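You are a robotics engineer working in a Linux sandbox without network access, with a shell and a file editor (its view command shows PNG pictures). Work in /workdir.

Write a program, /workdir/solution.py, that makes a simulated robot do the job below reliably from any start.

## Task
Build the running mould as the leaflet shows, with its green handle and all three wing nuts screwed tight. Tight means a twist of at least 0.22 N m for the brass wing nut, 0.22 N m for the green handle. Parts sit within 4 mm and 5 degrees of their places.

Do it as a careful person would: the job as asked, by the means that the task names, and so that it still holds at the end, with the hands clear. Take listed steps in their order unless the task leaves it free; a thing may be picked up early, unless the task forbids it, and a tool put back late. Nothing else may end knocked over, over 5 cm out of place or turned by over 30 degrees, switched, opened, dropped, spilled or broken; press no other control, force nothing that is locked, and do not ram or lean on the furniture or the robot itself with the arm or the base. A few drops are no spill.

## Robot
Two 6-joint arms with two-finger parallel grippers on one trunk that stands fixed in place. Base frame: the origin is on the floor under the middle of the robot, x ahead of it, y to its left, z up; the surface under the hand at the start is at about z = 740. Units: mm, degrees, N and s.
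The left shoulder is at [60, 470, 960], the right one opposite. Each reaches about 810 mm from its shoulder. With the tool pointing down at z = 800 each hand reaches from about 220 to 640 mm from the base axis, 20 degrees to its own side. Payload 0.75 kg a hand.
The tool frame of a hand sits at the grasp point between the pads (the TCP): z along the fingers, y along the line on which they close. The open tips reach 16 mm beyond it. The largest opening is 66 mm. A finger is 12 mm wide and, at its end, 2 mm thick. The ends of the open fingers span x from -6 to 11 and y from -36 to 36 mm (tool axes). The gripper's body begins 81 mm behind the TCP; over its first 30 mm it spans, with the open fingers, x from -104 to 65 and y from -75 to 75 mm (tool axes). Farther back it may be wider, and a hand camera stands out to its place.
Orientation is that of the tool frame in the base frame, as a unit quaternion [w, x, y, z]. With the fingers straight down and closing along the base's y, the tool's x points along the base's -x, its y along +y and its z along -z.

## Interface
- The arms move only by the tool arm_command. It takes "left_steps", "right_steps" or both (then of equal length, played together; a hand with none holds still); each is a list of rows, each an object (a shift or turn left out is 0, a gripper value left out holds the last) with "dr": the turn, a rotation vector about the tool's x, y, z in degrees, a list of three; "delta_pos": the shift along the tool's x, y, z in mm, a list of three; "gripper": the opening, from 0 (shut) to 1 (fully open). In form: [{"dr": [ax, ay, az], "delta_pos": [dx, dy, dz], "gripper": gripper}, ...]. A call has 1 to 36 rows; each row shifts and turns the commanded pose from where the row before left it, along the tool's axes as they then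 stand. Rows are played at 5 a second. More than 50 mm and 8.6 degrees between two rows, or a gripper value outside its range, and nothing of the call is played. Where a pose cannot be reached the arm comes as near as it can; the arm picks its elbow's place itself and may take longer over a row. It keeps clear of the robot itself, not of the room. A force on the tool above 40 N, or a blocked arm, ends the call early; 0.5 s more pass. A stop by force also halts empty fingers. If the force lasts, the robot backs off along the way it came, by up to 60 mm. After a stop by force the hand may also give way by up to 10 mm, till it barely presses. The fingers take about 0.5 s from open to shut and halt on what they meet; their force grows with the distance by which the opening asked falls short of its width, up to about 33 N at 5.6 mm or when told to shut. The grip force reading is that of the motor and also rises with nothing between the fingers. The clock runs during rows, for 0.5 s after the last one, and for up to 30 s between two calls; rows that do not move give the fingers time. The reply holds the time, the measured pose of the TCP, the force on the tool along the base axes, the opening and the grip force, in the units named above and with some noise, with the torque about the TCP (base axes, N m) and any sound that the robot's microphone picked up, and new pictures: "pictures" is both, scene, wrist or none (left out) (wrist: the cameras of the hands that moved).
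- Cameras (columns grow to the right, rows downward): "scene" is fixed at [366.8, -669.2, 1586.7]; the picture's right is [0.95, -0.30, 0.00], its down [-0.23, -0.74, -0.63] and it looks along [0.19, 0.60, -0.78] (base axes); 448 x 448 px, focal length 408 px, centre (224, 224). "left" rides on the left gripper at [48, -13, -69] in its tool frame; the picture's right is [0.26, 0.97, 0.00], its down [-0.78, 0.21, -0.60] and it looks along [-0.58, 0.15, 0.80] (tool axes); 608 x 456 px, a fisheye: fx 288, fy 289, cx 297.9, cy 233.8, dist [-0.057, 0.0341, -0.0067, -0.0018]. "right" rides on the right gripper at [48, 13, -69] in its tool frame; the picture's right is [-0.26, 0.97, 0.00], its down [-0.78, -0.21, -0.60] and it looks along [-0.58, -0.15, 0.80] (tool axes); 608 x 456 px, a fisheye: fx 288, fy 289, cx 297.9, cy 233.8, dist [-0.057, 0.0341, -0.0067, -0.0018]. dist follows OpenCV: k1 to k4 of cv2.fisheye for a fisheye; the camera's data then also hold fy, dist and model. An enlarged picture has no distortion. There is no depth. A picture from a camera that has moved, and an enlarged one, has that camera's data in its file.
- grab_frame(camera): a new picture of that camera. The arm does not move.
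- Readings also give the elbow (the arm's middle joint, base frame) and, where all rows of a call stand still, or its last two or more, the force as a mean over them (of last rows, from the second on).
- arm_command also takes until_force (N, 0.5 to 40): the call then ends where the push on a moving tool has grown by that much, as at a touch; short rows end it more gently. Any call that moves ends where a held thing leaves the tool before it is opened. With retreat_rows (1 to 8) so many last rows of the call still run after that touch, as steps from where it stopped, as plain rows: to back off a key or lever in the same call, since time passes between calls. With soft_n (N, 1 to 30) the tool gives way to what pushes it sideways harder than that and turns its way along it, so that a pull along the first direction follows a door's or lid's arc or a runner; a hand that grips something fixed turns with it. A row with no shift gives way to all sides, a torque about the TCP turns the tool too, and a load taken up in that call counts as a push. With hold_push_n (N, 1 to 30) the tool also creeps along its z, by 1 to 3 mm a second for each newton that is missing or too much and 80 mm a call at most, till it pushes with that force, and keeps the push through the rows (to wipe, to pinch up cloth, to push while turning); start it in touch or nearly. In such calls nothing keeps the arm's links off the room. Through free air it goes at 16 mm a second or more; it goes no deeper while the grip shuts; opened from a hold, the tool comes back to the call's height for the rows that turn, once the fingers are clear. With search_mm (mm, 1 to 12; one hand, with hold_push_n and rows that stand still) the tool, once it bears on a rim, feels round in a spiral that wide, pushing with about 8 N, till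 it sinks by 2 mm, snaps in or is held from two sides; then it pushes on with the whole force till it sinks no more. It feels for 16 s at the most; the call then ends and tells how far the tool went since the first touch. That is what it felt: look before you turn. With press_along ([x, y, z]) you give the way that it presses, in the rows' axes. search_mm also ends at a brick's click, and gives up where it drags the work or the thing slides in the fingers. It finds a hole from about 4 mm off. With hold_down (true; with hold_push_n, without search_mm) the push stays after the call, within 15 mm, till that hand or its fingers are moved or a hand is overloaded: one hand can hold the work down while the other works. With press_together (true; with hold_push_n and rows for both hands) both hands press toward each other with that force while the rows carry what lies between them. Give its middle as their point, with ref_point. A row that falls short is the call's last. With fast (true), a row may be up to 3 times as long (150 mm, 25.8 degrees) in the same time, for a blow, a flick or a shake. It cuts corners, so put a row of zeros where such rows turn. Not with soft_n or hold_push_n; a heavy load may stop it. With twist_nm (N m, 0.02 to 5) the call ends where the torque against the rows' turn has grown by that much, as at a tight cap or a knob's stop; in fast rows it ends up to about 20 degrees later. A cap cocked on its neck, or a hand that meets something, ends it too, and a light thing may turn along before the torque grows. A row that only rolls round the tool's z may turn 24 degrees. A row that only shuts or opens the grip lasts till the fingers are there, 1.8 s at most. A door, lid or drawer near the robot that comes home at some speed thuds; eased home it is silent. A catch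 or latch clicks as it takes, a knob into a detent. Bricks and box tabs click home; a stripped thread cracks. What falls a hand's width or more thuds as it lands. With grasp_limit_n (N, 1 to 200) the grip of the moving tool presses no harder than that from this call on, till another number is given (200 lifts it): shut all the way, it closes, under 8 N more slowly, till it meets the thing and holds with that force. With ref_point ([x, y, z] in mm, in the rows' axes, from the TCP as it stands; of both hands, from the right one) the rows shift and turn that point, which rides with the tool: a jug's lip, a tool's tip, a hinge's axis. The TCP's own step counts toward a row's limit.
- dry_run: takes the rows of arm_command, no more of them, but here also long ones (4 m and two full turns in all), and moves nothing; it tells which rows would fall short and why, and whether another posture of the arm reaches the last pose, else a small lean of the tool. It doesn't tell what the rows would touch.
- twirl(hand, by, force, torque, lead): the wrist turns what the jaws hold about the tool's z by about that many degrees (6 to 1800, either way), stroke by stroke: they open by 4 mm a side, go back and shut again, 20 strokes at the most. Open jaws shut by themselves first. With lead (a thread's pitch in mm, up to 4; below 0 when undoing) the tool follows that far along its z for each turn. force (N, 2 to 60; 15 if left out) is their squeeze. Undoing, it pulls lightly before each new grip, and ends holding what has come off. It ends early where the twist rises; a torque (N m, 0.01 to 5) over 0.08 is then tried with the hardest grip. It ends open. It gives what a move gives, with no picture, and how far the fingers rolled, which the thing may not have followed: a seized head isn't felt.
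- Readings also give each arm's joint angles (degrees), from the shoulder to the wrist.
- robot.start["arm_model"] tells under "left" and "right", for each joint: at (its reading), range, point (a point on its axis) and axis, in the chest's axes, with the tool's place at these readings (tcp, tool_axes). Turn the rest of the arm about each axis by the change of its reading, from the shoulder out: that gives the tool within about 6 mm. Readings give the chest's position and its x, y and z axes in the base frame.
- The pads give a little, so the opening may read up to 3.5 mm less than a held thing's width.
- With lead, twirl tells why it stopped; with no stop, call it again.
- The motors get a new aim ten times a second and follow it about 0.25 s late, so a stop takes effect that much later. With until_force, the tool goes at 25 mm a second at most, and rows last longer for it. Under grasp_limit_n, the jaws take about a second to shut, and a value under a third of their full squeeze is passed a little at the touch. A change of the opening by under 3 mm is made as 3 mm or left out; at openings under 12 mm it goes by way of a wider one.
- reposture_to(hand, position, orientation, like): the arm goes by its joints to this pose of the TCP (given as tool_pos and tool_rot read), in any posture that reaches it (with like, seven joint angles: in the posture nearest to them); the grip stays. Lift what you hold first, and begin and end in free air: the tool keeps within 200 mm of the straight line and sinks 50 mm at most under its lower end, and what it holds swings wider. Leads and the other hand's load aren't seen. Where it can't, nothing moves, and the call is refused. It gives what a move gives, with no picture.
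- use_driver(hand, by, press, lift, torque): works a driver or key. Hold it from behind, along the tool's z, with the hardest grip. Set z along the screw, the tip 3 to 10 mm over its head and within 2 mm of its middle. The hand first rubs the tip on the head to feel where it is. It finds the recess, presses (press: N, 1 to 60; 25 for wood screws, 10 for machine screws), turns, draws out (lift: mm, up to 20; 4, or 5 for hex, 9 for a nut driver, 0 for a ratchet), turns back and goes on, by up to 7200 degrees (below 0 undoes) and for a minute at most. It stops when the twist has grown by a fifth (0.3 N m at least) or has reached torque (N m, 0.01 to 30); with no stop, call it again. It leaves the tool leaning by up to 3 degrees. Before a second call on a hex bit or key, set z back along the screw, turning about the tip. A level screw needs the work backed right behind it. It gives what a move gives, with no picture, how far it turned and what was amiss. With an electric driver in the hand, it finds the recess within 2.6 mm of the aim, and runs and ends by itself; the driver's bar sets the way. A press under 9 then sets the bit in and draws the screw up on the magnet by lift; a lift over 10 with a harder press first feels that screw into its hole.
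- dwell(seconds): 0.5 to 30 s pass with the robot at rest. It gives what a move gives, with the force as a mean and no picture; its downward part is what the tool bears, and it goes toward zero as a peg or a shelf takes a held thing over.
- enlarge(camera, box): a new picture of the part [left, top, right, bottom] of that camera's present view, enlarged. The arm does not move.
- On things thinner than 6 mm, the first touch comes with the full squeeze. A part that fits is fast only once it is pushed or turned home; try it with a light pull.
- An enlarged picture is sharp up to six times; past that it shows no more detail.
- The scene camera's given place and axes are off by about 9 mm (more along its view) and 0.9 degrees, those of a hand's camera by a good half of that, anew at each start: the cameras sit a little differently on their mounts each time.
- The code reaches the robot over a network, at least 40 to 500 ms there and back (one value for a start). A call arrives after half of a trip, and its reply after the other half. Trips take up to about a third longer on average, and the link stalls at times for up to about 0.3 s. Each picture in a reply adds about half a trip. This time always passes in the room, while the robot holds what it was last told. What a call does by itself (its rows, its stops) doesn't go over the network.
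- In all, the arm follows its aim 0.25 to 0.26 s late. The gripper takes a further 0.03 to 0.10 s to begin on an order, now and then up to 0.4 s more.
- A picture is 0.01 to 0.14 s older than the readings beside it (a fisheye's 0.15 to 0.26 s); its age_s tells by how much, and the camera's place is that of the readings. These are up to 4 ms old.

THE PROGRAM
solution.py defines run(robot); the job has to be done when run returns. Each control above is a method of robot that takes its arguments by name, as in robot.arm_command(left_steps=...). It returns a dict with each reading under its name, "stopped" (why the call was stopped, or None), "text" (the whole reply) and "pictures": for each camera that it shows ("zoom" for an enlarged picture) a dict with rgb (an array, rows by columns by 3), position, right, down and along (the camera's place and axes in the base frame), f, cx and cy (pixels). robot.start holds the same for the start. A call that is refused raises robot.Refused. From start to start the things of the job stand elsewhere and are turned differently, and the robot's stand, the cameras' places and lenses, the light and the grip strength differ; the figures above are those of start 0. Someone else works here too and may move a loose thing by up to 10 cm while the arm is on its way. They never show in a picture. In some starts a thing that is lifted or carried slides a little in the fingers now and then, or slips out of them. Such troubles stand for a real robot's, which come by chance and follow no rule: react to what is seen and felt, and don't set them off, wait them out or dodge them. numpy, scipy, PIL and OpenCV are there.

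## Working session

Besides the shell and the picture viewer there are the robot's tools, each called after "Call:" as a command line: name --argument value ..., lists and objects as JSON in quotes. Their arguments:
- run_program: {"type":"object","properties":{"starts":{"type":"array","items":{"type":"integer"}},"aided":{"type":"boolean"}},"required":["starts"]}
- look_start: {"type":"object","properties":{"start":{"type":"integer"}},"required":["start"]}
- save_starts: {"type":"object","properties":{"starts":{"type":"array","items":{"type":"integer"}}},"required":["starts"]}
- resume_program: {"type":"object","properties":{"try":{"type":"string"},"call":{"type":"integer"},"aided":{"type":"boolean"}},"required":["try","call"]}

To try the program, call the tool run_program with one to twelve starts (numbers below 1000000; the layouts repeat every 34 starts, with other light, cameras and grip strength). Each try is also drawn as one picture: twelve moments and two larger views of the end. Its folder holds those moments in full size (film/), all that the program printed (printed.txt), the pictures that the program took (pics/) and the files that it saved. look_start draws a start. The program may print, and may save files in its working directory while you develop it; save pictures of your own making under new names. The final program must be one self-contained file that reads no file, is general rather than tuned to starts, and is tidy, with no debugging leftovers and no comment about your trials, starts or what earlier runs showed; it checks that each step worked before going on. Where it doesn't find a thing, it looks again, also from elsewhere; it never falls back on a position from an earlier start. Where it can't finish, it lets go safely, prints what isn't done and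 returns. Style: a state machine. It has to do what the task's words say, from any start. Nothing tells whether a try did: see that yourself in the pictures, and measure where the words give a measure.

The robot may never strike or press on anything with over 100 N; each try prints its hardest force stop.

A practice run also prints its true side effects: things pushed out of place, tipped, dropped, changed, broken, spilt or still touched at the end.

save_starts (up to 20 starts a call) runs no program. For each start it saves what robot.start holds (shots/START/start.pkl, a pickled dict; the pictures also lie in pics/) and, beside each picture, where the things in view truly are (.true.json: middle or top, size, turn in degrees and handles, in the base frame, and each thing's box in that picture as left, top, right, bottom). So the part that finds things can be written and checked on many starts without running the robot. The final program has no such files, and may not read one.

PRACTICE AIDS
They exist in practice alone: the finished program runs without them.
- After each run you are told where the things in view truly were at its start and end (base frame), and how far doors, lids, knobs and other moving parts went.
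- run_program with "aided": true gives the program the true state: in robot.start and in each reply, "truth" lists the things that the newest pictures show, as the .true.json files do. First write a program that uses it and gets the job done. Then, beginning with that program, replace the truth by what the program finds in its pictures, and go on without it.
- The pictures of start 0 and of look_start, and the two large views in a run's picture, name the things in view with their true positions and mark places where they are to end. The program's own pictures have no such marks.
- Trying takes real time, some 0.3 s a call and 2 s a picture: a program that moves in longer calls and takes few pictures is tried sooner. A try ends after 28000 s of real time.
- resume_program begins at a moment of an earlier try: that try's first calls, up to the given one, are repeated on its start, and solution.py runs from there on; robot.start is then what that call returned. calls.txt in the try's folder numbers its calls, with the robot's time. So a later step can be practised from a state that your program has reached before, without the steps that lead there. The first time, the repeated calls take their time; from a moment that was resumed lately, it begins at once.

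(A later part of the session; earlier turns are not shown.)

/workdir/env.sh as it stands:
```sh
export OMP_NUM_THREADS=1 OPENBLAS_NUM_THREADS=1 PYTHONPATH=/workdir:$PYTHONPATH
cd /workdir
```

```bash
. /workdir/env.sh; cd /workdir; cat src/p2_shapes.py; sed -n 1,247p src/p6_finding.py
```

```text
# ---------------------------------------------------------------- shapes

class Shape:
    """Convex solids, for hiding and for collisions, and the edges that a camera sees of them."""

    def __init__(self):
        self.hulls, self.edges, self.lathes = [], [], []

    def solid(self, corners):
        self.hulls.append(np.asarray(corners, float))
        return self

    def line(self, points, closed=False):
        points = np.asarray(points, float)
        self.edges += list(zip(points, np.roll(points, -1, 0)))[:None if closed else -1]
        return self

    def prism(self, axis, span, outline, pieces=None, sharp=None):
        """An outline drawn out along an axis; a hollow outline needs its convex pieces."""
        ends = [np.insert(np.array(outline, float), axis, at, 1) for at in span]
        self.line(ends[0], True).line(ends[1], True)
        self.edges += [(ends[0][i], ends[1][i]) for i in sharp or range(len(outline))]
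        for piece in pieces or [outline]:
            self.solid(np.vstack([np.insert(np.array(piece, float), axis, at, 1) for at in span]))
        return self

    def box(self, x, y, z):
        return self.prism(2, z, rectangle(x, y))

    def block(self, x, y, z):
        return self.solid(list(itertools.product(x, y, z)))

    def ring(self, x, y, z, radius):
        return self.line(circle(radius, 20, z) + [x, y, 0], True)

    def lathe(self, x, y, profile, count=24):
        """A convex turned body about a vertical axis, from its (radius, height) profile."""
        self.lathes.append(np.vstack([circle(radius, count, z) for radius, z in profile]) + [x, y, 0])
        return self.solid(np.vstack([circle(radius, count // 2, z) for radius, z in profile]) + [x, y, 0])

    def stud(self, x, y, foot, top):
        return self.lathe(x, y, [(STUD, foot), (STUD, top)], 16)

    def done(self, spacing=6.0):
        planes, skin = [], []
        for corners in self.hulls:
            hull = ConvexHull(corners)
            planes.append(np.unique(hull.equations.round(5), axis=0))
            skin.append(corners[hull.vertices])
            for i, j in {tuple(sorted(e)) for t in hull.simplices for e in itertools.combinations(t, 2)}:
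                count = int(norm(corners[i] - corners[j]) / spacing) + 2
                skin.append(np.linspace(corners[i], corners[j], count)[1:-1])
        self.planes = np.vstack(planes).astype(np.float32)
        self.first = np.cumsum([0] + [len(p) for p in planes[:-1]])
        skin = np.vstack(skin)
        self.skin = skin[np.unique((skin / (0.6 * spacing)).round(), axis=0, return_index=True)[1]]
        self.corners = np.vstack(self.hulls)
        self.centre = (self.corners.min(0) + self.corners.max(0)) / 2
        self.half = self.corners.max(0) - self.centre
        self.radius = norm(self.corners - self.centre).max()
        self.edges = np.array(self.edges).reshape(-1, 2, 3)
        return self

    def distance(self, points):
        """How far points lie outside at the least; below 0 inside."""
        heights = self.planes[:, :3] @ points.T.astype(np.float32) + self.planes[:, 3:]
        return np.maximum.reduceat(heights, self.first).min(0)

    def hides(self, eye, points, grow=-0.2):
        """Which points the shape, grown by so much, hides from the eye."""
        outside = (self.planes[:, :3] @ eye + self.planes[:, 3] - grow).astype(np.float32)[:, None]
        rate = self.planes[:, :3] @ (points - eye).T.astype(np.float32)
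        rate[np.abs(rate) < 1e-6] = 1e-6
        at = -outside / rate
        enter = np.maximum.reduceat(np.where(rate < 0, at, 0), self.first)
        leave = np.minimum.reduceat(np.where(rate > 0, at, 1), self.first)
        return (np.maximum(enter, 0) < np.minimum(leave, 1)).any(0)

    def contours(self, eye):
        """The edges, with the outlines that the turned bodies show to this eye."""
        found = [self.edges]
        for points in self.lathes:
            towards = unit(points.mean(0) - eye)
            local = (points - eye) @ frame(towards, np.eye(3)[np.abs(towards).argmin()], eye)[:3, :3]
            rim = points[cv2.convexHull((local[:, :2] / local[:, 2:]).astype(np.float32), returnPoints=False)[:, 0]]
            found.append(np.stack([rim, np.roll(rim, -1, 0)], 1))
        return np.vstack(found)


def rectangle(a, b):
    return [(a[0], b[0]), (a[1], b[0]), (a[1], b[1]), (a[0], b[1])]


def circle(radius, count, z=0.0):
    turn = np.arange(count) * 2 * np.pi / count
    return np.stack([radius * np.cos(turn), radius * np.sin(turn), np.full(count, z)], 1)


STUD = 3.7
CENTRE_STUD, STOCK_STUD = np.array([0.0, 8.0]), np.array([0.0, 140.0])
LOW_STUD, HIGH_STUD = np.array([-110.0, 0.0]), np.array([110.0, 0.0])
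ARCH = [(0, 17), (1, 20.5), (4, 21.6), (7, 20.4), (9, 21.5), (11, 25.1), (15, 26.4), (18, 25.9), (27, 30.1),
        (37, 33.1), (47, 34.6), (60, 35.1)]


def arch(first, last, drop):
    half = [(along * (last - first) / 120, height - drop) for along, height in ARCH]
    return [(first + a, b) for a, b in half] + [(last - a, b) for a, b in half[-2::-1]]


def arch_pieces(curve, near, far, foot, top):
    return [rectangle((near, curve[0][0]), (foot, top)), rectangle((curve[-1][0], far), (foot, top)),
            rectangle((near, far), (curve[11][1], top)),
            [curve[2], curve[5], curve[9], (curve[9][0], top), (near, top)],
            [curve[-3], curve[-6], curve[-10], (curve[-10][0], top), (far, top)]]


def slipper_shape():
    shape = Shape().box((-130, 130), (-25, 25), (0, 17.6)).stud(*CENTRE_STUD, 17.6, 78.9)
    for side, top in ((-1, 71.8), (1, 83.8)):
        shape.box((110 * side - 15.8, 110 * side + 15.8), (-19.8, 19.8), (17.6, top)).stud(110 * side, 0, top, top + 19)
        shape.prism(1, (-22, 22), [(9.7 * side, 17.6), (34 * side, 17.6), (22.2 * side, 39.5), (9.7 * side, 39.5)])
    return shape.done()


def stock_shape():
    curve = arch(23, 143, 0)
    outline = [(143, 0), (167, 0), (167, 70), (-54, 70), (-54, 0), (-34, 0), (-34, 18), (18, 18), (18, 0), (23, 0)]
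    pieces = arch_pieces(curve, 18, 167, 0, 70) + [rectangle((-54, -34), (0, 70)), rectangle((-54, 23), (18, 70))]
    return Shape().prism(0, (-9, 9), outline + curve, pieces, range(10)).ring(0, 0, 70, 4.4).stud(0, 132, 70, 102.7).done()


def template_shape():
    curve = arch(23.2, 141, 3.1)
    outline = [(141, 2), (157, 2), (157, 70), (20, 70), (20, 2), (23.2, 2)]
    shape = Shape().prism(0, (9.5, 11.5), outline + curve, arch_pieces(curve, 20, 157, 2, 72), range(6))
    shape.box((-11.5, 11.5), (-20, 157), (70, 72)).box((-11.5, -9.5), (20, 157), (56, 70))
    for y, z in itertools.product((0, 132), (70, 72)):
        shape.ring(0, y, z, 5)
    return shape.done()


def brace_shape():
    return Shape().box((-103, 103), (-12, 12), (0, 11.6)).ring(-89, 0, 11.6, 5.1).ring(89, 0, 11.6, 5.1).done()


def nut_shape():
    shape = Shape().lathe(0, 0, [(8, 0), (6.6, 9.1)])
    shape.ring(0, 0, 0, 8).ring(0, 0, 0, 4.4).ring(0, 0, 9.1, 6.6).ring(0, 0, 9.1, 4.4)
    wing = [(7.6, 1.2), (12.1, 2), (19.1, 9), (20.6, 15.1), (18.1, 19.2), (13, 18.7), (6.3, 9.3)]
    for side in (-1, 1):
        shape.prism(1, (-1.7, 1.7), [(side * x, z) for x, z in wing])
    return shape.done(4)


def handle_shape():
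    knob = [(10.9, 16), (16.6, 23.4), (18, 26.7), (18, 38.6), (17, 41.4), (14, 44)]
    return Shape().lathe(0, 0, [(11.7, 0), (11.7, 8), (10.9, 16)]).lathe(0, 0, knob).ring(0, 0, 8, 11.7).done()


def rest_shape():
    return Shape().box((-30, 30), (-97.5, 97.5), (0, 9.5)).box((-8, 8), (-77.3, 77.3), (9.5, 82)).done()


def leaflet_shape():
    face = [(-210, -96.5, 0), (210, -96.5, 0), (210, 29, 267), (-210, 29, 267)]
    return Shape().line(face, True).solid(face + [(-210, 96.5, 0), (210, 96.5, 0)]).done(12)


@functools.cache
def hand_shape(width, whole=True):
    """A gripper opened so many mm, or only its fingers, in the tool frame."""
    shape = Shape()
    levels = [(16, (-2.3, 8.3), (0, 2)), (-35, (-21, 20), (4.3, 22)), (-55, (-29, 30), (6, 26.5)), (-74, (-21, 21), (6, 26.5))]
    for side in (-1, 1):
        shape.solid([(x, side * (width / 2 + y), z) for z, xs, ys in levels for x in xs for y in ys])
    if whole:
        shape.block((-37, 33), (-78, 78), (-104, -74)).block((40, 68), (-32, 32), (-100, -66))
        shape.block((-117, 45), (-28, 28), (-150, -96))
    return shape.done(5)


SHAPES = dict(slipper=slipper_shape(), stock=stock_shape(), template=template_shape(), brace=brace_shape(),
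              nut=nut_shape(), handle=handle_shape(), rest=rest_shape(), leaflet=leaflet_shape())


# ---------------------------------------------------------------- finding things

WORK_AREA = np.array([[170.0, -680.0], [830.0, 680.0]])
LEAFLET_AREA = np.array([[600.0, -450.0], [1000.0, 450.0]])
ON_BENCH = slack([10, 10, 0.08], [0.15, 0.15, 15])
SLACKS = dict(template=slack([10, 10, 6], [8, 8, 15]), nut=slack([10, 10, 1], [4, 4, 15]), handle=slack([10, 10, 1], [4, 4, 15]))
LIES = dict(
    slipper=[(np.eye(3), 0)], rest=[(np.eye(3), 0)], leaflet=[(np.eye(3), 0)],
    stock=[(np.eye(3), 0), (ry(90), 0), (ry(-90), 0)],
    brace=[(np.eye(3), 0), (rx(90), 0)],
    nut=[(rx(90) @ rz(roll), -0.7) for roll in (0, -17, 17)] + [(rx(119), -0.3), (np.eye(3), 0)],
    handle=[(rx(77), 0), (np.eye(3), 0), (rx(180), 0)],
    template=[(ry(roll), 0) for roll in (-69, 90, 180, -25, 0, 25, 55, 125, -45, -90, -125)]
    + [(rx(pitch), 0) for pitch in (-13, -7, 7, 13)] + [(np.eye(3), 12), (ry(-75), 8), (ry(-59), 0)])


def ramp(value, low, high):
    return np.clip((value - low) / (high - low), 0, 1)


def colours(view):
    """For each kind of thing, how much each pixel looks like it; the bench's colour is the measure."""
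    if 'colours' not in view.cache:
        light = np.log(cv2.GaussianBlur(view.rgb.astype(np.float32), (0, 0), 0.7) + 6)
        bench = bench_pixels(view)[1]
        red, green, blue = np.moveaxis(light - (np.median(light[bench], 0) if bench.sum() > 2000 else np.log([66, 108, 115])), 2, 0)
        warm, yellow = (red - green).astype(np.float32), (green - blue).astype(np.float32)
        brace = ramp(warm - yellow, 0.6, 0.76)
        stock = ramp(yellow - warm, -0.48, -0.38) * ramp(yellow, 0.18, 0.28) * ramp(warm, 0.45, 0.6) * ramp(green, -0.7, -0.4)
        wood = ramp(warm, 0.55, 0.65) * ramp(yellow, 0.08, 0.16) * (1 - brace) * (1 - 0.7 * stock)
        nut = ramp(yellow - 0.5 * warm, 0.02, 0.2) * ramp(warm, 0.25, 0.45)
        found = dict(
            brace=brace, stock=stock, slipper=wood, rest=wood, nut=nut,
            handle=ramp(yellow, 0.15, 0.27) * ramp(warm, 0.5, 0.35),
            template=np.maximum(ramp(warm, 0.3, 0.48), ramp(warm - green, 0.4, 0.6)) * ramp(yellow, 0.17, 0.1)
            * ramp(warm, 0.72, 0.6) * ramp(green, -0.9, -0.6),
            leaflet=ramp(warm, 0.35, 0.5) * ramp(green, 0, 0.3),
            bench=ramp(warm, 0.45, 0.25) * ramp(yellow, 0.2, 0.1) * ramp(warm - green, 0.6, 0.4))
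        view.cache['colours'] = {name: (255 * image).astype(np.uint8) for name, image in found.items()}
    return view.cache['colours']


def open_pixels(view, bodies):
    """Where a picture shows the room with neither the robot nor these bodies in the way."""
    pixels = np.moveaxis(np.mgrid[2:view.size[1]:4, 2:view.size[0]:4][::-1], 0, 2) - 0.5
    ends = view.centre + 900 * view.rays(pixels).reshape(-1, 3)
    free = view.sees(ends, bodies).reshape(pixels.shape[:2]).astype(np.uint8)
    return cv2.resize(cv2.erode(free, disc(3)), tuple(view.size), interpolation=cv2.INTER_NEAREST)


def bench_outline(views):
    """The corners of the bench top, as far as the views show it."""
    shown = sum(bench_map(view)[1] for view in views) > 1.5
    shown = cv2.morphologyEx(shown.astype(np.uint8), cv2.MORPH_OPEN, disc(15))
    corners = cv2.convexHull(np.argwhere(shown).astype(np.int32))[:, 0] * MAP_STEP + MAP_CORNER
    return Shape().solid(np.vstack([np.insert(corners, 2, z, 1) for z in (0, 2000)])).done(500)


def colour_volume(views, name, corner, cells, step, known):
    """For each cell of a grid: the share of the views that show the thing's colour there, not the bench."""
    flat = (np.moveaxis(np.indices(cells[:2] + (1,)), 0, 3)[:, :, 0] * step + corner).astype(np.float32)
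    shown, against = np.zeros((2,) + cells, np.float32)
    for view in views:
        evidence = np.dstack([colours(view)[name], colours(view)['bench']]) * open_pixels(view, known)[..., None]
        for level in range(cells[2]):
            points = flat[::2, ::2] + level * step * Z
            coarse = np.dstack([view.project(points), ramp(norm(points - view.centre), 800, 300) / 255]).astype(np.float32)
            fine = cv2.warpAffine(coarse, np.eye(2, 3) * 2, cells[1::-1], borderMode=cv2.BORDER_REPLICATE)
            seen = cv2.remap(evidence, fine[..., :2].copy(), None, cv2.INTER_LINEAR)
            shown[..., level] += fine[..., 2] * seen[..., 0]
            against[..., level] += fine[..., 2] * seen[..., 1]
    return shown / (shown + 2 * against + 0.1 + 0.03 * len(views))


@functools.cache
def probes(name):
    """Points within a thing's shape, and points just outside it."""
    shape = SHAPES[name]
    rim = np.clip(shape.radius / 6, 4, 12)
    points = shape.centre + np.random.default_rng(0).uniform(-1, 1, (40000, 3)) * (shape.half + 2 * rim)
    if name == 'leaflet':
        points = points[(points[:, 2] > 0) & (points[:, 2] < 20) & (points[:, 1] < -50)]
    distance = shape.distance(points)
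    return points[distance < 0][:120], points[(distance > 0.6 * rim) & (distance < 1.4 * rim)][:120]


def resting(shape, R, place, lift=0.0):
    """The pose of a shape that is turned by R and lies on the bench with its middle over a place."""
    p = np.append(place[:2], 0) - R @ shape.centre
    return pose(R, [p[0], p[1], BENCH + lift - (shape.corners @ R[2]).min()])


def rolled(body):
    """The poses into which a nut on its side may have rolled or tipped."""
    if body.name != 'nut' or body.T[2, 2] > 0.7:
        return []
    return [resting(body.shape, rz(azimuth(body.T[:3, 2]) + 90) @ R, body.centre, lift) for R, lift in LIES['nut'][:-1]]


def guesses(views, name, region, bench, known, most):
    """The poses on the bench that best match where the thing's colour is seen."""
    shape, (inner, outer) = SHAPES[name], probes(name)
    step = 3.0 if shape.radius < 40 else 4.0
    tall = max(apply(resting(shape, R, Z, lift), inner)[:, 2].max() - BENCH for R, lift in LIES[name])
    corner = np.append(region[0] - shape.radius - 20, BENCH + 1.5)
    cells = tuple(np.ceil(np.append(region[1] + shape.radius + 20 - corner[:2], tall + 14) / step).astype(int) + 1)
    volume = colour_volume(views, name, corner, cells, step, known)
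    span = int(min(shape.radius / 2, 100 if name == 'leaflet' else 30) / step)
    near = cv2.dilate(cv2.blur(volume.max(2), (3, 3)), disc(2 * span + 1))
    places = np.argwhere(near[::2, ::2] > 0.25) * 2
    spots = np.insert(places * step + corner[:2], 2, BENCH, 1)
    places = places[((spots[:, :2] >= region[0]) & (spots[:, :2] <= region[1])).all(1)
                    & (bench.distance(spots) < {'rest': -35, 'slipper': -25, 'leaflet': 100}.get(name, 0))]
    strides, volume, found = np.array([cells[1] * cells[2], cells[2], 1]), volume.ravel(), []
    patches = places // (8 if name == 'template' else 2) @ [1000, 1]
    for (R, lift), yaw in itertools.product(LIES[name], range(0, 360, 24 if shape.radius < 40 else 5)):
        T, score = resting(shape, rz(yaw) @ R, np.zeros(2), lift), 0
        for points, weight in ((inner, 1), (outer, -0.6)):
            offsets = np.rint((apply(T, points) - [0, 0, corner[2]]) / step).astype(int)
            offsets = offsets[(offsets[:, 2] >= 0) & (offsets[:, 2] < cells[2])] @ strides
            score = score + weight * volume.take(places[:, :1] * strides[0] + places[:, 1:] * strides[1] + offsets, mode='clip').mean(1)
        order = np.argsort(-score)
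        for index in order[np.sort(np.unique(patches[order], return_index=True)[1])[:12]]:
            found.append((score[index], shifted(T, np.append(places[index] * step + corner[:2], 0))))
    chosen = []
    for score, T in sorted(found, key=lambda f: -f[0]):
        if len(chosen) == most or score < 0.12:
            break
        apart = np.array([norm(apply(T, inner[:12]) - apply(other, inner[:12])).mean() for other in chosen])
        if (apart > 2.5 * step).all() and (apart < 1.5 * shape.radius).sum() < 10:
            chosen.append(T)
    return chosen


def nearest_views(views, body, known, most):
    """The views that show most of a body, and largest."""
    points = apply(body.T, probes(body.name)[0][:30])
    worth = [view.sees(points, known).mean() / norm(view.centre - body.centre) for view in views]
    return [views[i] for i in np.argsort(worth)[::-1][:most] if worth[i] > 0]


def colour_share(views, body, known):
    """Of what the views show where the body is taken to be: the share that has its colour."""
    points, shares = apply(body.T, probes(body.name)[0]), []
    for view in views:
        column, row = np.rint(view.project(points[view.sees(points, known)])).astype(int).T
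        shares.append((colours(view)[body.name][row, column] + 255.0 - colours(view)['bench'][row, column]) / 510)
    return float(np.concatenate(shares + [[0]]).mean())


def refine(views, body, known, reaches=(8, 4, 2), loose=None):
    """Fits the body to the views; returns how well they agree with it, from 0 to 1."""
    edges, count = fit(views, {body: SLACKS.get(body.name, ON_BENCH) if loose is None else loose}, known, reaches)[body]
    return edges * count / (count + 3) * colour_share(views, body, known)


def find(views, name, region, bench, known, count=1):
    """Up to count things of this name, apart from the known ones; the best first."""
    scored = []
    for T in guesses(views, name, region, bench, known, 30 if name == 'template' else 8 + 6 * count):
        body = Body(name, SHAPES[name], T)
        scored.append((refine(nearest_views(views, body, known, 4), body, known, (12, 8, 4, 2)), body))
    found = []
    for score, body in sorted(scored, key=lambda s: -s[0]):
        sure = sum(other.score > 0.6 for other in found) >= count
        if len(found) < count + 2 and not sure and score > 0.2 and not any(overlap(body, other) for other in found + known):
            body = polish(views, body, known)
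            found += [] if any(overlap(body, other) for other in found + known) else [body]
    return sorted((body for body in found if body.score > 0.38), key=lambda body: -body.score)[:count]


def find_tumbled(views, name, bench, known):
    """A part that has fallen against or onto something, in whatever pose: guesses at random are bettered step by step."""
    shape, (inner, outer), random = SHAPES[name], probes(name), np.random.default_rng(0)
    step, corner = 3.0, np.append(WORK_AREA[0], BENCH + 1.5)
    cells = tuple((np.append(WORK_AREA[1] - WORK_AREA[0], 130) / step).astype(int))
    volume = colour_volume(views, name, corner, cells, step, known)
    spots = np.argwhere(volume > max(0.7 * ndimage.uniform_filter(volume, 3).max(), 0.25)) * step + corner
    spots = spots[bench.distance(spots) < 0]
    if not len(spots):
        return []

    def match(poses):
        index = np.moveaxis(spread(poses, np.vstack([inner, outer])) - corner, 2, 0) / step
        values = ndimage.map_coordinates(volume, index, order=1)
        return values[:, :len(inner)].mean(1) - 0.6 * values[:, len(inner):].mean(1)

    turns = Rotation.random(3000, rng=random).as_matrix()
    poses = np.array([pose(R, spot - R @ shape.centre) for R, spot in zip(turns, random.choice(spots, len(turns)))])
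    poses = poses[np.argsort(-match(poses))[:60]]
    for size in np.repeat(np.geomspace(0.3, 0.03, 12), 6):
        moved = np.array([shifted(turned(T, rmat(random.normal(0, 60 * size, 3)), apply(T, shape.centre)),
                                  random.normal(0, shape.radius * size / 2, 3)) for T in poses])
        poses = np.where((match(moved) > match(poses))[:, None, None], moved, poses)
    twins = [Body(name, shape, T) for T in poses[np.argsort(-match(poses))[:20]]]
    views, spot = nearest_views(views, twins[0], known, 6), twins[0].centre
    twins += [twins[0].at(pose(R, spot - R @ shape.centre)) for R in turns[:130 * (shape.radius < 40)]]
    for reaches, most in (((8, 5, 3), 25), ((5, 3, 2), 6), ((3, 2, 2), 1)):
        for twin in twins:
            twin.score = refine(views, twin, known, reaches, slack(5, 20))
        twins = sorted(twins, key=lambda twin: -twin.score * coverage(views, twin, known) ** 2)[:most]
    return [twin for twin in twins if twin.score > 0.38 and lowest(twin) > -3 and not any(overlap(twin, other) for other in known)]


def coverage(views, body, known):
    """Of what the views show in a body's colour round it: the share that the body accounts for."""
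    hits = []
    for view in views:
        key = body.name, *known
        if key not in view.cache:
            view.cache[key] = view.rays(np.argwhere(colours(view)[body.name] * open_pixels(view, known) > 128)[::3, ::-1].astype(float))
        towards, back = body.centre - view.centre, inv(body.T)
        rays = view.cache[key][norm(np.cross(view.cache[key], towards)) < 1.5 * body.shape.radius]
        if len(rays):
            hits.append(body.shape.hides(apply(back, view.centre), apply(back, view.centre + 2 * norm(towards) * rays), 1).mean())
    return float(np.mean(hits or [0]))


def overlap(body, other):
    return (other.shape.distance(apply(inv(other.T) @ body.T, probes(body.name)[0])) < 0).mean() > 0.25


def polish(views, body, known, rounds=3):
    """The best fit among a body's pose and the poses that are easily mistaken for it."""
    views = nearest_views(views, body, known, 6)
    if body.shape.radius < 40:
        pivot = apply(body.T, 31 * Z) if body.name == 'handle' else body.centre
        twins = [turned(body.T, rz(yaw), pivot) for yaw in range(0, 360, 45)] + rolled(body)
    else:
        twins = [body.T] + [body.T @ pose(None, way * 6 * np.eye(3)[body.shape.half.argmax()]) for way in (-1, 1)]
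        if body.name in ('rest', 'leaflet'):
            twins += [body.T @ pose(None, way * np.eye(3)[body.shape.half[:2].argmin()]) for way in (-21, -14, -7, 7, 14, 21)]
        if body.name == 'leaflet':
            twins += [body.T @ pose(None, way * X) for way in (-45, -30, -15, 15, 30, 45)]
        if body.name == 'slipper':
            twins += [turned(T, rz(180), body.centre) for T in twins]
        if body.name == 'template':
            twins += [turned(body.T, rmat(roll * body.T[:3, 1]), body.centre) for roll in (-10, 10)]
            twins += [body.T @ pose(rz(180), [0, y, 0]) for y in (137, 157, 177)]
    twins = [body.at(T) for T in twins]
    for twin in twins:
        twin.score = refine(views, twin, known, (5, 3, 2, 2))
    best = max(twins, key=lambda twin: twin.score)
    again = rounds > 1 and best.score < 0.6 and norm(best.centre - body.centre) > 4
    return polish(views, best, known, rounds - 1) if again else best
```

```bash
. /workdir/env.sh; cd /workdir; cat src/p9_building.py
```

```text
# ---------------------------------------------------------------- building the mould

FEELERS = np.vstack([np.zeros((2, 3)), circle(0.9, 5)[[0, 2, 4, 1, 3]], circle(1.7, 5)[[1, 3, 0, 2, 4]], circle(2.5, 4)[[1, 3, 0, 2]]])
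SWINGS = (0, 0, 1, -1, 0, 2, -2, 1, -1, 0, 3, -3, 0, 0, 0, 0)
TIPPED = 4.0
RIDGE = np.mgrid[-9:10:18, 60:151:10, 73:74].reshape(3, -1).T
Gate = collections.namedtuple('Gate', 'height points lean', defaults=[np.zeros(3)])


def gates(state, flipped):
    """The heights above its seat at which these points of a part may catch, and the way to lean it past."""
    far = (-89 if flipped else 89) * X
    return {State.STOCK: [Gate(61, [[0, 0, 18]]), Gate(21.5, [[0, 25, 18]])],
            State.TEMPLATE: [Gate(32.7, [[0, 132, 70]]), Gate(14, [[0, 20, 56]], -X), Gate(8.9, [[0, 0, 70]])],
            State.LOW_BRACE: [Gate(30.7, [far]), Gate(19, [-far])], State.HIGH_BRACE: [Gate(19, [far, -far])]}[state]


def feelers(gate, pivot):
    """Small moves with which a part feels its way past a gate; it swings about the pivot once that sits on a stud."""
    points = np.array(gate.points)
    if pivot is None:
        return [shifted(turned(np.eye(4), rz(0.4 * swing), points.mean(0)), off) for off, swing in zip(FEELERS, SWINGS)]
    return [shifted(turned(np.eye(4), rz(np.degrees(swing / norm((points[0] - pivot)[:2]))), pivot), (1 + index % 3) * gate.lean)
            for index, swing in enumerate(SWINGS[:12])]


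class Builder(Handler):
    """Puts the parts on the slipper's studs."""

    @property
    def slipper(self):
        return self.named('slipper')[0]

    def stud(self, name):
        return apply(levelled(self.named(STUDS[name].part)[0].T, BENCH), STUDS[name].top)

    def seats(self, state):
        """Where the part of a step belongs, as the mould now stands."""
        part, stud, nominal = PLACES[state]
        if part == 'template':
            return levelled(self.named('stock')[0].T, BENCH)[None]
        if part == 'brace':
            return brace_seats(self.stud(stud), self.stud('stock'), BENCH + nominal[0, 2, 3])
        if part in SCREWS:
            return seats(self.stud(stud)[:2], BENCH + nominal[0, 2, 3], ANY_WAY)
        return levelled(self.slipper.T, BENCH) @ nominal

    def mount(self, body, T):
        body.T = T
        body.mount(self.slipper)

    def track(self, views, aloft=False, extra=None):
        """Fits the slipper and what is mounted on it to new pictures, if these show enough of it; extra things are fitted along."""
        slipper, before, extra = self.slipper, levelled(self.slipper.T, BENCH), extra or {}
        riders = {body: body.seat for body in self.bodies if body.base is slipper}
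        loose = {body: slack([0.4, 0.4, 0.2], [0.2, 0.2, 1], pivot=body.T[:3, 3] - body.centre) for body in riders}
        loose[slipper] = slack([4, 4, 4], [2, 2, 3]) if aloft else slack([4, 4, 0.3], [0.2, 0.2, 3])
        origins = {thing: thing.seat for thing in extra}

        def reset(T, seats):
            slipper.T = T
            for thing, seat in seats.items():
                thing.seat = seat

        def attempt(T):
            reset(T, riders | origins)
            scores = fit(views, loose | extra, self.others(*loose, *extra))
            scores = np.array([scores[body] for body in loose])
            return scores.prod(1).sum() / (scores[:, 1].sum() + 5), scores[:, 1].sum()

        score, count = attempt(before)
        if count < 40:
            trace(self, 'track: too little', count)
            return reset(before, riders)
        if score < 0.6:
            pivot = views[0].arm.tool(views[0].q)[:3, 3]
            starts = [shifted(turned(before, rz(yaw), pivot), by) for yaw in (0, -4, 4) for by in [0, *circle(5, 5)]]
            starts += [turned(before, rz(yaw), pivot) for yaw in range(-8, -41, -5)]
            score, count = attempt(max(starts, key=lambda T: attempt(T)[0] + 0.03 * (T is starts[0])))
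        if score < SEEN:
            reset(before, riders | origins)
            raise Lost(slipper, 'is not where it was')
        swinging = [body for body in self.named('stock') + self.named('template') if body in riders]
        braced = all(brace in riders for brace in self.named('brace'))
        if swinging and not braced and max(view.sees(apply(swinging[-1].T, RIDGE), self.bodies).mean() for view in views) > 0.4:
            riders.update({body: seats(CENTRE_STUD, 0, [np.clip(azimuth(swinging[-1].seat[:3, 0]), -2, 2)])[0] for body in swinging})
        trace(self, 'track', score, int(count), difference(slipper.T, before)[[0, 1, 2, 5]], *[f'stock yaw {azimuth(s[:3, 0]):.2f}' for b, s in riders.items() if b.name == 'stock'], *[difference(t.T, s) for t, s in origins.items()])
        reset(slipper.T, riders)

    def watch(self, arm, quiet=False):
        """Looks where the load and the mould are. An observing camera is aligned with the arm's own by what both of them see."""
        self.quiet = quiet
        views = self.glance(arm)
        if len(views) == 1:
            self.track(views)
        else:
            self.track(views, extra={arm.load: grip_slack(arm), views[1]: slack(0.7, 0.15)})
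            arm.carry(arm.load, inv(arm.tool()) @ arm.load.T)
        self.quiet = False
        return views

    def observe(self, arm, seat):
        """Has the other hand watch from the side, as the load hides the mould from its own hand's camera."""
        way = arm.postures(np.array([shifted(seat, rise * Z) @ inv(arm.hold) for rise in (0, 40)]))
        other, target = self.other(arm), arm.load.at(shifted(seat, 20 * Z))
        cost, goal = self.vantage(other, target, (190, 240, 300), (22, 35, 48), shunned=way[np.isfinite(way).all(1)], blind=seat[:3, 0])
        if np.isfinite(cost):
            self.go(other, goal)
            self.play(other, [other.aim] * 2)
            arm.observed = True
        trace(self, 'observer', cost, apply(inv(target.T), other.camera()[:3, 3]) - target.shape.centre)

    def height(self, body, T, points):
        """How far the highest of these points of a body lies above its place at T."""
        return (apply(body.T, points) - apply(T, points))[:, 2].max()

    def feed(self, arm, goal, points, floor, step=2.5):
        """Lowers the load in short steps till these points of it are down to floor above their goal.

        It ends early where the load stands on something or tips in the fingers. Returns the height that is left.
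        """
        stalls, left, hold = 0, self.height(arm.load, goal(), points), arm.hold
        while left > floor and stalls < 2 and gap(hold, arm.hold)[1] < TIPPED:
            down = 3.5 if stalls else np.clip((left - floor) / 1.5, 2.5, step)
            self.follow(arm, [self.posture(arm, shifted(goal(), (left - down) * Z) @ inv(arm.hold))], 0.1)
            self.watch(arm, True)
            before, left = left, self.height(arm.load, goal(), points)
            stalls = stalls + 1 if before - left < 1 else 0
            trace(self, 'feed', *(apply(inv(goal()) @ arm.load.T, points) - points).round(1), f'tip {gap(hold, arm.hold)[1]:.1f}')
        return left

    def lower(self, arm, state, way):
        """Lets the load down over its studs, this way round.

        The template starts aside and leans a little till it is nearly home, so that its plate misses the stock.
        """
        body, passes, met = arm.load, gates(state, way), np.zeros((0, 3))
        first, plate = passes[0].height, state is State.TEMPLATE

        def home():
            return self.seats(state)[way]

        def seat(aside=0.0):
            return home() @ turned(pose(None, aside * X), ry(-2.0 * plate), 70 * Z)

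        def above(height, aside=0.0):
            return shifted(seat(aside), height * Z) @ inv(arm.hold)

        self.reach(arm, home() @ pose(None, OVERHEAD[body.name]) @ inv(arm.hold))
        self.watch(arm)
        if state is not State.STOCK:
            self.observe(arm, home())
            self.watch(arm)
        if plate:
            self.line(arm, above(OVERHEAD[body.name][2], 4))
            self.feed(arm, lambda: seat(4), passes[0].points, first + 14, 10)
        self.place(arm, above(first + 8), speed=30)
        self.watch(arm)
        for gate in passes:
            moves, met = feelers(gate, met[0] if len(met) else None), np.vstack([met, gate.points])
            self.feed(arm, lambda: seat() @ moves[0], met, gate.height + 5, 5)
            for move in moves:
                if self.feed(arm, lambda: seat() @ move, met, gate.height - 4) < gate.height - 3:
                    break
                self.line(arm, above(gate.height + 3), 20)
                self.watch(arm)
            else:
                raise Setback(f'the {body.name} does not go over its studs')
        if all(self.feed(arm, lambda: home() @ move, met, -3, 4) > 3.5 for move in moves[:6]):
            raise Setback(f'the {body.name} does not go home')
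        self.let_go(arm)
        self.mount(body, home())
        self.watch(arm)

    def overview(self, count):
        """So many pictures of the whole mould from different sides."""
        views = self.look_round(self.slipper.at(self.slipper.T @ pose(None, 50 * Y + 20 * Z)), count, 250)
        self.track(views)
        return views

    @property
    def skew(self):
        """By how many degrees the stock was last seen to stand askew in the slipper."""
        return azimuth(self.named('stock')[0].seat[:3, 0])


# ---------------------------------------------------------------- screwing

PITCH, ROLL, WIDE, PULL, HOLD = 1.25, 160.0, 56.0, 7.0, 16.0
SEATED, BITING, FIRM, TIGHT = 0.07, 0.28, 0.42, 0.66
SQUARE, STOCK_FOOT, BESIDE, WALK = 0.3, 155.0, 45.0, 3.0
Twist = collections.namedtuple('Twist', 'push short behind idle depths opening sweep strokes hard')
TWISTS = dict(nut=Twist(3, -9, 80, 39, [2] * 6, 22, 110, 1, 18), handle=Twist(12, 0.7, 0, 0, [0, 7.5, 0, 7.5, 0], 0, 140, 5, 9))


def askew(hold):
    """Whether a screw has tipped in the fingers; across them it would go on tipping."""
    return np.degrees(norm(hold[:2, 2] * [1, 1.5])) > TIPPED


def tight(twists):
    """Whether these readings of the wrist show a tight screw; they hold its friction and are noisy."""
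    return max(twists) > TIGHT or max(map(min, twists, twists[1:])) > FIRM


def spent(twists, twist):
    """Whether it would gain nothing to twist on."""
    return twists[-1] > TIGHT or sum(reading > BITING for reading in twists) >= twist.hard


class Screwer(Builder):
    """Turns the handle and the wing nuts on; the other hand holds the mould down for the last twist."""

    def upright(self, arm, point, roll):
        """A pose for the load upright at a point, with the wrist rolled about so far clockwise."""
        outward = (point - arm.shoulder) * [1, 1, 0]
        T = frame(-Z, np.cross(Z, outward), point) @ pose(rz(roll)) @ arm.hold
        return pose(levelled(T, 0)[:3, :3], point)

    def roll(self, arm, by, rate=100.0, **options):
        """Turns only the wrist, clockwise by so many degrees, at so many a second."""
        count = max(int(np.ceil(abs(by) / rate * 5)), 1)
        aims = [arm.aim + np.eye(6)[5] * arm.side * by * share for share in np.linspace(0, 1, count + 1)[1:]]
        self.play(arm, aims + aims[-1:], **options)

    def on_stud(self, body, stud):
        return pose(levelled(body.T, 0)[:3, :3], [*self.stud(stud)[:2], body.T[2, 3]])

    def holds(self, arm, stud):
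        """Pulls lightly at the load; tells whether the stud comes along with it."""
        start = arm.tool()
        self.line(arm, shifted(start, PULL * Z), 20)
        self.track(self.glance(arm), True)
        apart = arm.load.T[2, 3] - apply(self.named(STUDS[stud].part)[0].T, STUDS[stud].top)[2]
        trace(self, 'pull', apart, arm.tool()[2, 3] - start[2, 3], self.slipper.T[2, 3] - BENCH, rvec(self.slipper.T)[:2])
        self.line(arm, start, 15)
        self.watch(arm)
        return apart < 0.5

    def present(self, state, body):
        """Holds a screw above its stud; returns the arm.

        If it has tipped in the fingers, it is gripped anew, where possible after standing it on the mould beside the stud.
        """
        stud = PLACES[state].stud
        for _ in range(6):
            arm = self.bring(body, self.seats(state)).arm
            self.reach(arm, self.upright(arm, self.stud(stud) + 25 * Z, -ROLL) @ inv(arm.hold))
            self.watch(arm)
            if not askew(arm.hold):
                return arm
            arm.grasp.final = False
            along = unit((self.stud('high' if stud == 'stock' else 'stock') - self.stud(stud)) * [1, 1, 0])
            beside = self.upright(arm, self.seats(state)[0, :3, 3] + BESIDE * along, -ROLL / 2)
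            if strain(arm, beside @ inv(arm.hold)) + upright_strain(arm, beside[None, :3, 3] + 30 * Z)[0] < 12:
                self.put(arm, beside)
        raise Lost(body, 'does not stay upright in the fingers')

    def start_thread(self, state, body):
        """Sets a screw on its stud, turns it till its thread has taken, and opens the fingers."""
        stud, foot, arm = PLACES[state].stud, np.zeros((1, 3)), None

        def at(height, roll, off=0):
            return self.upright(arm, self.stud(stud) + off + height * Z, roll)

        def winding(height, first, last, off):
            return [self.posture(arm, at(height, roll, off) @ inv(arm.hold)) for roll in np.linspace(first, last, 17)[1:]]

        def takes(rest, path):
            try:
                arm.push = TWISTS[body.name].push
                self.follow(arm, path, relax=False)
                self.lean(arm, 0)
                self.watch(arm)
                trace(self, 'thread', rest, self.height(body, at(0, ROLL), foot), arm.q[5], arm.width)
                return self.height(body, at(0, ROLL), foot) < min(rest - 0.7, -2.1) or self.holds(arm, stud)
            except Setback as setback:
                if arm.side * arm.q[5] < 60 - ROLL or not arm.load:
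                    raise
                arm.load = None
                raise Lost(body, f'was left on its stud: {setback}') from setback

        for off in FEELERS[:8]:
            if arm is None or askew(arm.hold):
                arm = self.present(state, body)
            self.place(arm, at(5, -ROLL, off) @ inv(arm.hold), 1.0, 30)
            self.watch(arm)
            rest = self.feed(arm, lambda: at(0, -ROLL, off), foot, -4)
            if rest < 0.1 and norm((body.T[:3, 3] - self.stud(stud))[:2]) < 2:
                if takes(rest, winding(rest - 3.5, -ROLL, ROLL, off)):
                    self.grip(arm, WIDE)
                    arm.load = None
                    return self.mount(body, self.on_stud(body, stud))
                self.follow(arm, winding(1, ROLL, -ROLL, off))
            self.line(arm, shifted(arm.tool(), (7 - rest) * Z), 20)
            self.watch(arm)
        raise Setback(f'the thread of the {body.name} does not take')

    def sight(self, arm, body, stud):
        """Sees how far a screw on its stud has turned and sunk. Where the mould seems to stand off it, the screw is believed."""
        views, known = self.watch(arm), self.others(body)
        starts = [self.on_stud(body, stud) @ pose(rz(yaw)) for yaw in range(0, 180, 20 if body.name == 'nut' else 180)]
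        before = body.T
        score = best_fit(views, body, known, starts, slack([0.5, 0.5, 1.5], [0.5, 0.5, 15]))
        if score < 0.55:
            twin = body.at(body.T)
            wider = best_fit(views, twin, known, [shifted(T, by) for T in starts for by in circle(2.5, 5)], slack([2, 2, 1.5], [0.5, 0.5, 15]))
            off = (twin.T[:3, 3] - self.stud(stud)) * [1, 1, 0]
            trace(self, 'wider', score, wider, off)
            if wider > max(score + 0.1, SEEN) and norm(off) < 5:
                self.slipper.T = shifted(self.slipper.T, off)
                score, body.T = wider, twin.T
        trace(self, 'sight', body.name, score, 'height', body.T[2, 3] - self.stud(stud)[2], 'yaw', azimuth(body.seat[:3, 0]), difference(body.T, before)[[0, 1, 2, 5]])
        if score < SEEN:
            body.mount(None)
            raise Lost(body, 'is not on its stud')
        self.mount(body, self.on_stud(body, stud))

    def stances(self, arm, body, stud, behind, sweep):
        """Tool poses round a screw with the fingers so far behind its wings, from which the wrist can sweep on."""
        T = self.on_stud(body, stud)
        tools = np.array([T @ pose(rz(behind + yaw)) @ GRASPS[body.name][0].T for yaw in range(0, 360, 180 if body.name == 'nut' else 15)])
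        rolls = arm.side * arm.postures(tools)[:, 5]
        return [tools[i] for i in np.argsort(rolls) if -ROLL - 6 < rolls[i] < ROLL + 6 - sweep]

    def hover(self, arm, T):
        """Brings the open fingers above a tool pose at a screw."""
        self.ready(arm, WIDE)
        self.reach(arm, shifted(T, RISE * Z))

    def straddle(self, arm, body, stud, T):
        """Stands the open fingers round a screw in this pose, corrected by a look at the screw."""
        stance = inv(body.T) @ T

        def tool():
            options = [body.T @ pose(rz(yaw)) @ stance for yaw in (0, 180)]
            return min(options, key=lambda option: gap(option, T)[1])

        if arm.tool()[2, 3] > T[2, 3] + 15:
            self.sight(arm, body, stud)
            self.line(arm, tool(), 35)
        else:
            self.roll(arm, arm.side * (self.posture(arm, T)[5] - arm.q[5]))
        self.sight(arm, body, stud)
        if self.settle(arm, tool(), 0.9, 4) > 4:
            raise Setback(f'the fingers do not get round the {body.name}')

    def clasp(self, body, stud, liking):
        """Grips a screw on its stud in the stance that is most to this liking; returns the arm."""
        arm = min(self.arms, key=lambda arm: upright_strain(arm, body.centre[None] + 15 * Z)[0] + ramp(norm(arm.tool()[:3, 3] - body.centre), 50, 100))
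        stances = self.stances(arm, body, stud, 0, 0)
        if not stances:
            raise Lost(self.slipper, 'is out of reach')
        T = max(stances, key=liking) if liking else stances[0]
        if arm.adrift or gap(arm.tool(), T)[0] > 10:
            self.hover(arm, T)
        self.straddle(arm, body, stud, T)
        self.grip(arm, 0)
        return arm

    def release(self, arm, body, start, idle=0.0):
        """Lets go of a screw that has turned with the wrist from this angle on, but for an idle way."""
        rolled = arm.side * (arm.q[5] - start) - idle
        trace(self, 'stroke', start, rolled, arm.twist, arm.width)
        self.mount(body, shifted(body.T @ pose(rz(-rolled)), -rolled / 360 * PITCH * Z))
        if arm.push:
            self.lean(arm, 0)
        self.grip(arm, WIDE)

    def run_down(self, body, stud, seat):
        """Turns a nut down till it meets its seat at this height, the handle till just short of it.

        The hand bears down meanwhile, so that the thread does not lift the mould.
        """
        floor = seat + TWISTS[body.name].short
        for _ in range(14):
            if body.T[2, 3] < floor + 0.15:
                return
            arm, stopped = self.clasp(body, stud, None), False
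            self.lean(arm, TWISTS[body.name].push)
            start, height = arm.q[5], body.T[2, 3]
            try:
                self.roll(arm, np.clip((height - floor) / PITCH * 360, 0, ROLL - arm.side * start), 45 if height < seat + 2.3 else 100, twist_nm=SEATED)
            except Stopped as stop:
                stopped = True
                if 'torque' not in str(stop):
                    raise
            self.release(arm, body, start)
            if stopped:
                self.back_off(arm)
                self.sight(arm, body, stud)
                if body.T[2, 3] < seat + 1.2:
                    return
        raise Setback(f'the {body.name} does not come down on its seat')

    def square(self, handle):
        """Shifts the mould by its loose handle, so that the stock swings square on its far foot; the braces need that."""
        arm = self.clasp(handle, 'centre', lambda T: -T[:3, 0] @ self.slipper.T[:3, 1])
        for _ in range(5):
            self.watch(arm)
            if abs(self.skew) < SQUARE:
                break
            self.line(arm, shifted(arm.tool(), -np.radians(self.skew) * STOCK_FOOT * self.slipper.T[:3, 0]), 15)
        self.grip(arm, WIDE)

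    def prop(self, state, worker, postures):
        """The cost and the pose with which the other hand best holds the mould, clear of the worker's postures."""
        arm, tools, best = self.other(worker), levelled(self.slipper.T, BENCH) @ props(state), (np.inf, None)
        for cost, T in sorted(zip(strain(arm, tools, True), tools), key=lambda option: option[0]):
            for back in (0, RISE):
                above = backed(shifted(T, 12 * Z), back, True)
                q, hand = arm.postures(above), [arm.hand(above, 0)]
                free = room(arm, q, hand, self.bodies) if cost < best[0] and np.isfinite(q).all() else 0
                apart = min(arm_gap(arm, q, hand, worker, posture) for posture in postures) if free > 4 else 0
                cost += ramp(free, 11, 4) + ramp(apart, 40, 15) if apart > 15 else np.inf
            best = min(best, (cost, T), key=lambda option: option[0])
        return best

    def hold_down(self, arm, T):
        self.grip(arm, 0)
        self.go(arm, self.posture(arm, backed(shifted(T, 12 * Z), RISE, True)))
        self.press(arm, T, HOLD)

    def team(self, state, body):
        """The cost, the arm and the pose for the last twist of a screw, and the pose in which the other hand holds the mould."""
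        twist, stud, options = TWISTS[body.name], PLACES[state].stud, []
        for arm in self.arms:
            for T in self.stances(arm, body, stud, twist.behind, twist.sweep)[::1 if body.name == 'nut' else 4]:
                deepest = shifted(T, -max(twist.depths) * Z)
                swept = arm.postures(np.array([deepest @ pose(rz(roll)) for roll in np.linspace(0, twist.sweep, 4)] + [shifted(T, RISE * Z)]))
                cost = upright_strain(arm, T[None, :3, 3])[0]
                if np.isfinite(swept).all() and all(cost + 0.5 < option[0] for option in options):
                    holding, prop = self.prop(state, arm, swept)
                    options.append((cost + holding, arm, T, prop))
        return min(options, key=lambda option: option[0], default=(np.inf, None, None, None))

    def wrench(self, state, body, depth, undo=False):
        """Twists a screw on, or slackens it, while the mould is held; returns the wrist's readings.

        The handle is turned in the grip, till the fingers slip at the most; a nut by the sides of its wings.
        """
        twist, stud, (cost, arm, T, prop) = TWISTS[body.name], PLACES[state].stud, self.team(state, body)
        if not np.isfinite(cost):
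            raise Setback('no hand can hold the mould')
        T, twists = shifted(T, -depth * Z) @ pose(rz(twist.sweep * undo)), [0.0, 0.0]
        self.hover(arm, T)
        self.hold_down(self.other(arm), prop)
        for _ in range(2 if undo else twist.strokes):
            self.straddle(arm, body, stud, T)
            self.grip(arm, twist.opening)
            self.lean(arm, twist.push / 2 * (not twist.opening))
            start, place = arm.q[5], arm.tool()[:2, 3]
            while not spent(twists, twist) and abs(arm.q[5] - start) < twist.sweep - 8 and norm(arm.tool()[:2, 3] - place) < WALK:
                if not self.other(arm).push:
                    self.lean(self.other(arm), HOLD)
                self.roll(arm, -22 if undo else 4 if arm.twist > BITING else 10, 25)
                twists.append(arm.twist)
                trace(self, 'twist', arm.side * (arm.q[5] - start), arm.twist, arm.width)
            trace(self, 'walked', arm.tool()[:2, 3] - place)
            self.release(arm, body, start, twist.idle)
            if spent(twists, twist) or tight(twists):
                break
        self.sight(arm, body, stud)
        self.back_off(arm)
        self.back_off(self.other(arm))
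        return twists

    def tighten(self, state, body):
        """Twists till a screw is well tight, or has long withstood all that slipping fingers can give at several depths."""
        twist, twists = TWISTS[body.name], []
        for depth in twist.depths:
            twists += self.wrench(state, body, depth)
            if tight(twists):
                return
        if sum(reading > BITING for reading in twists) < 2 * twist.hard:
            raise Setback(f'the {body.name} does not get tight')
```

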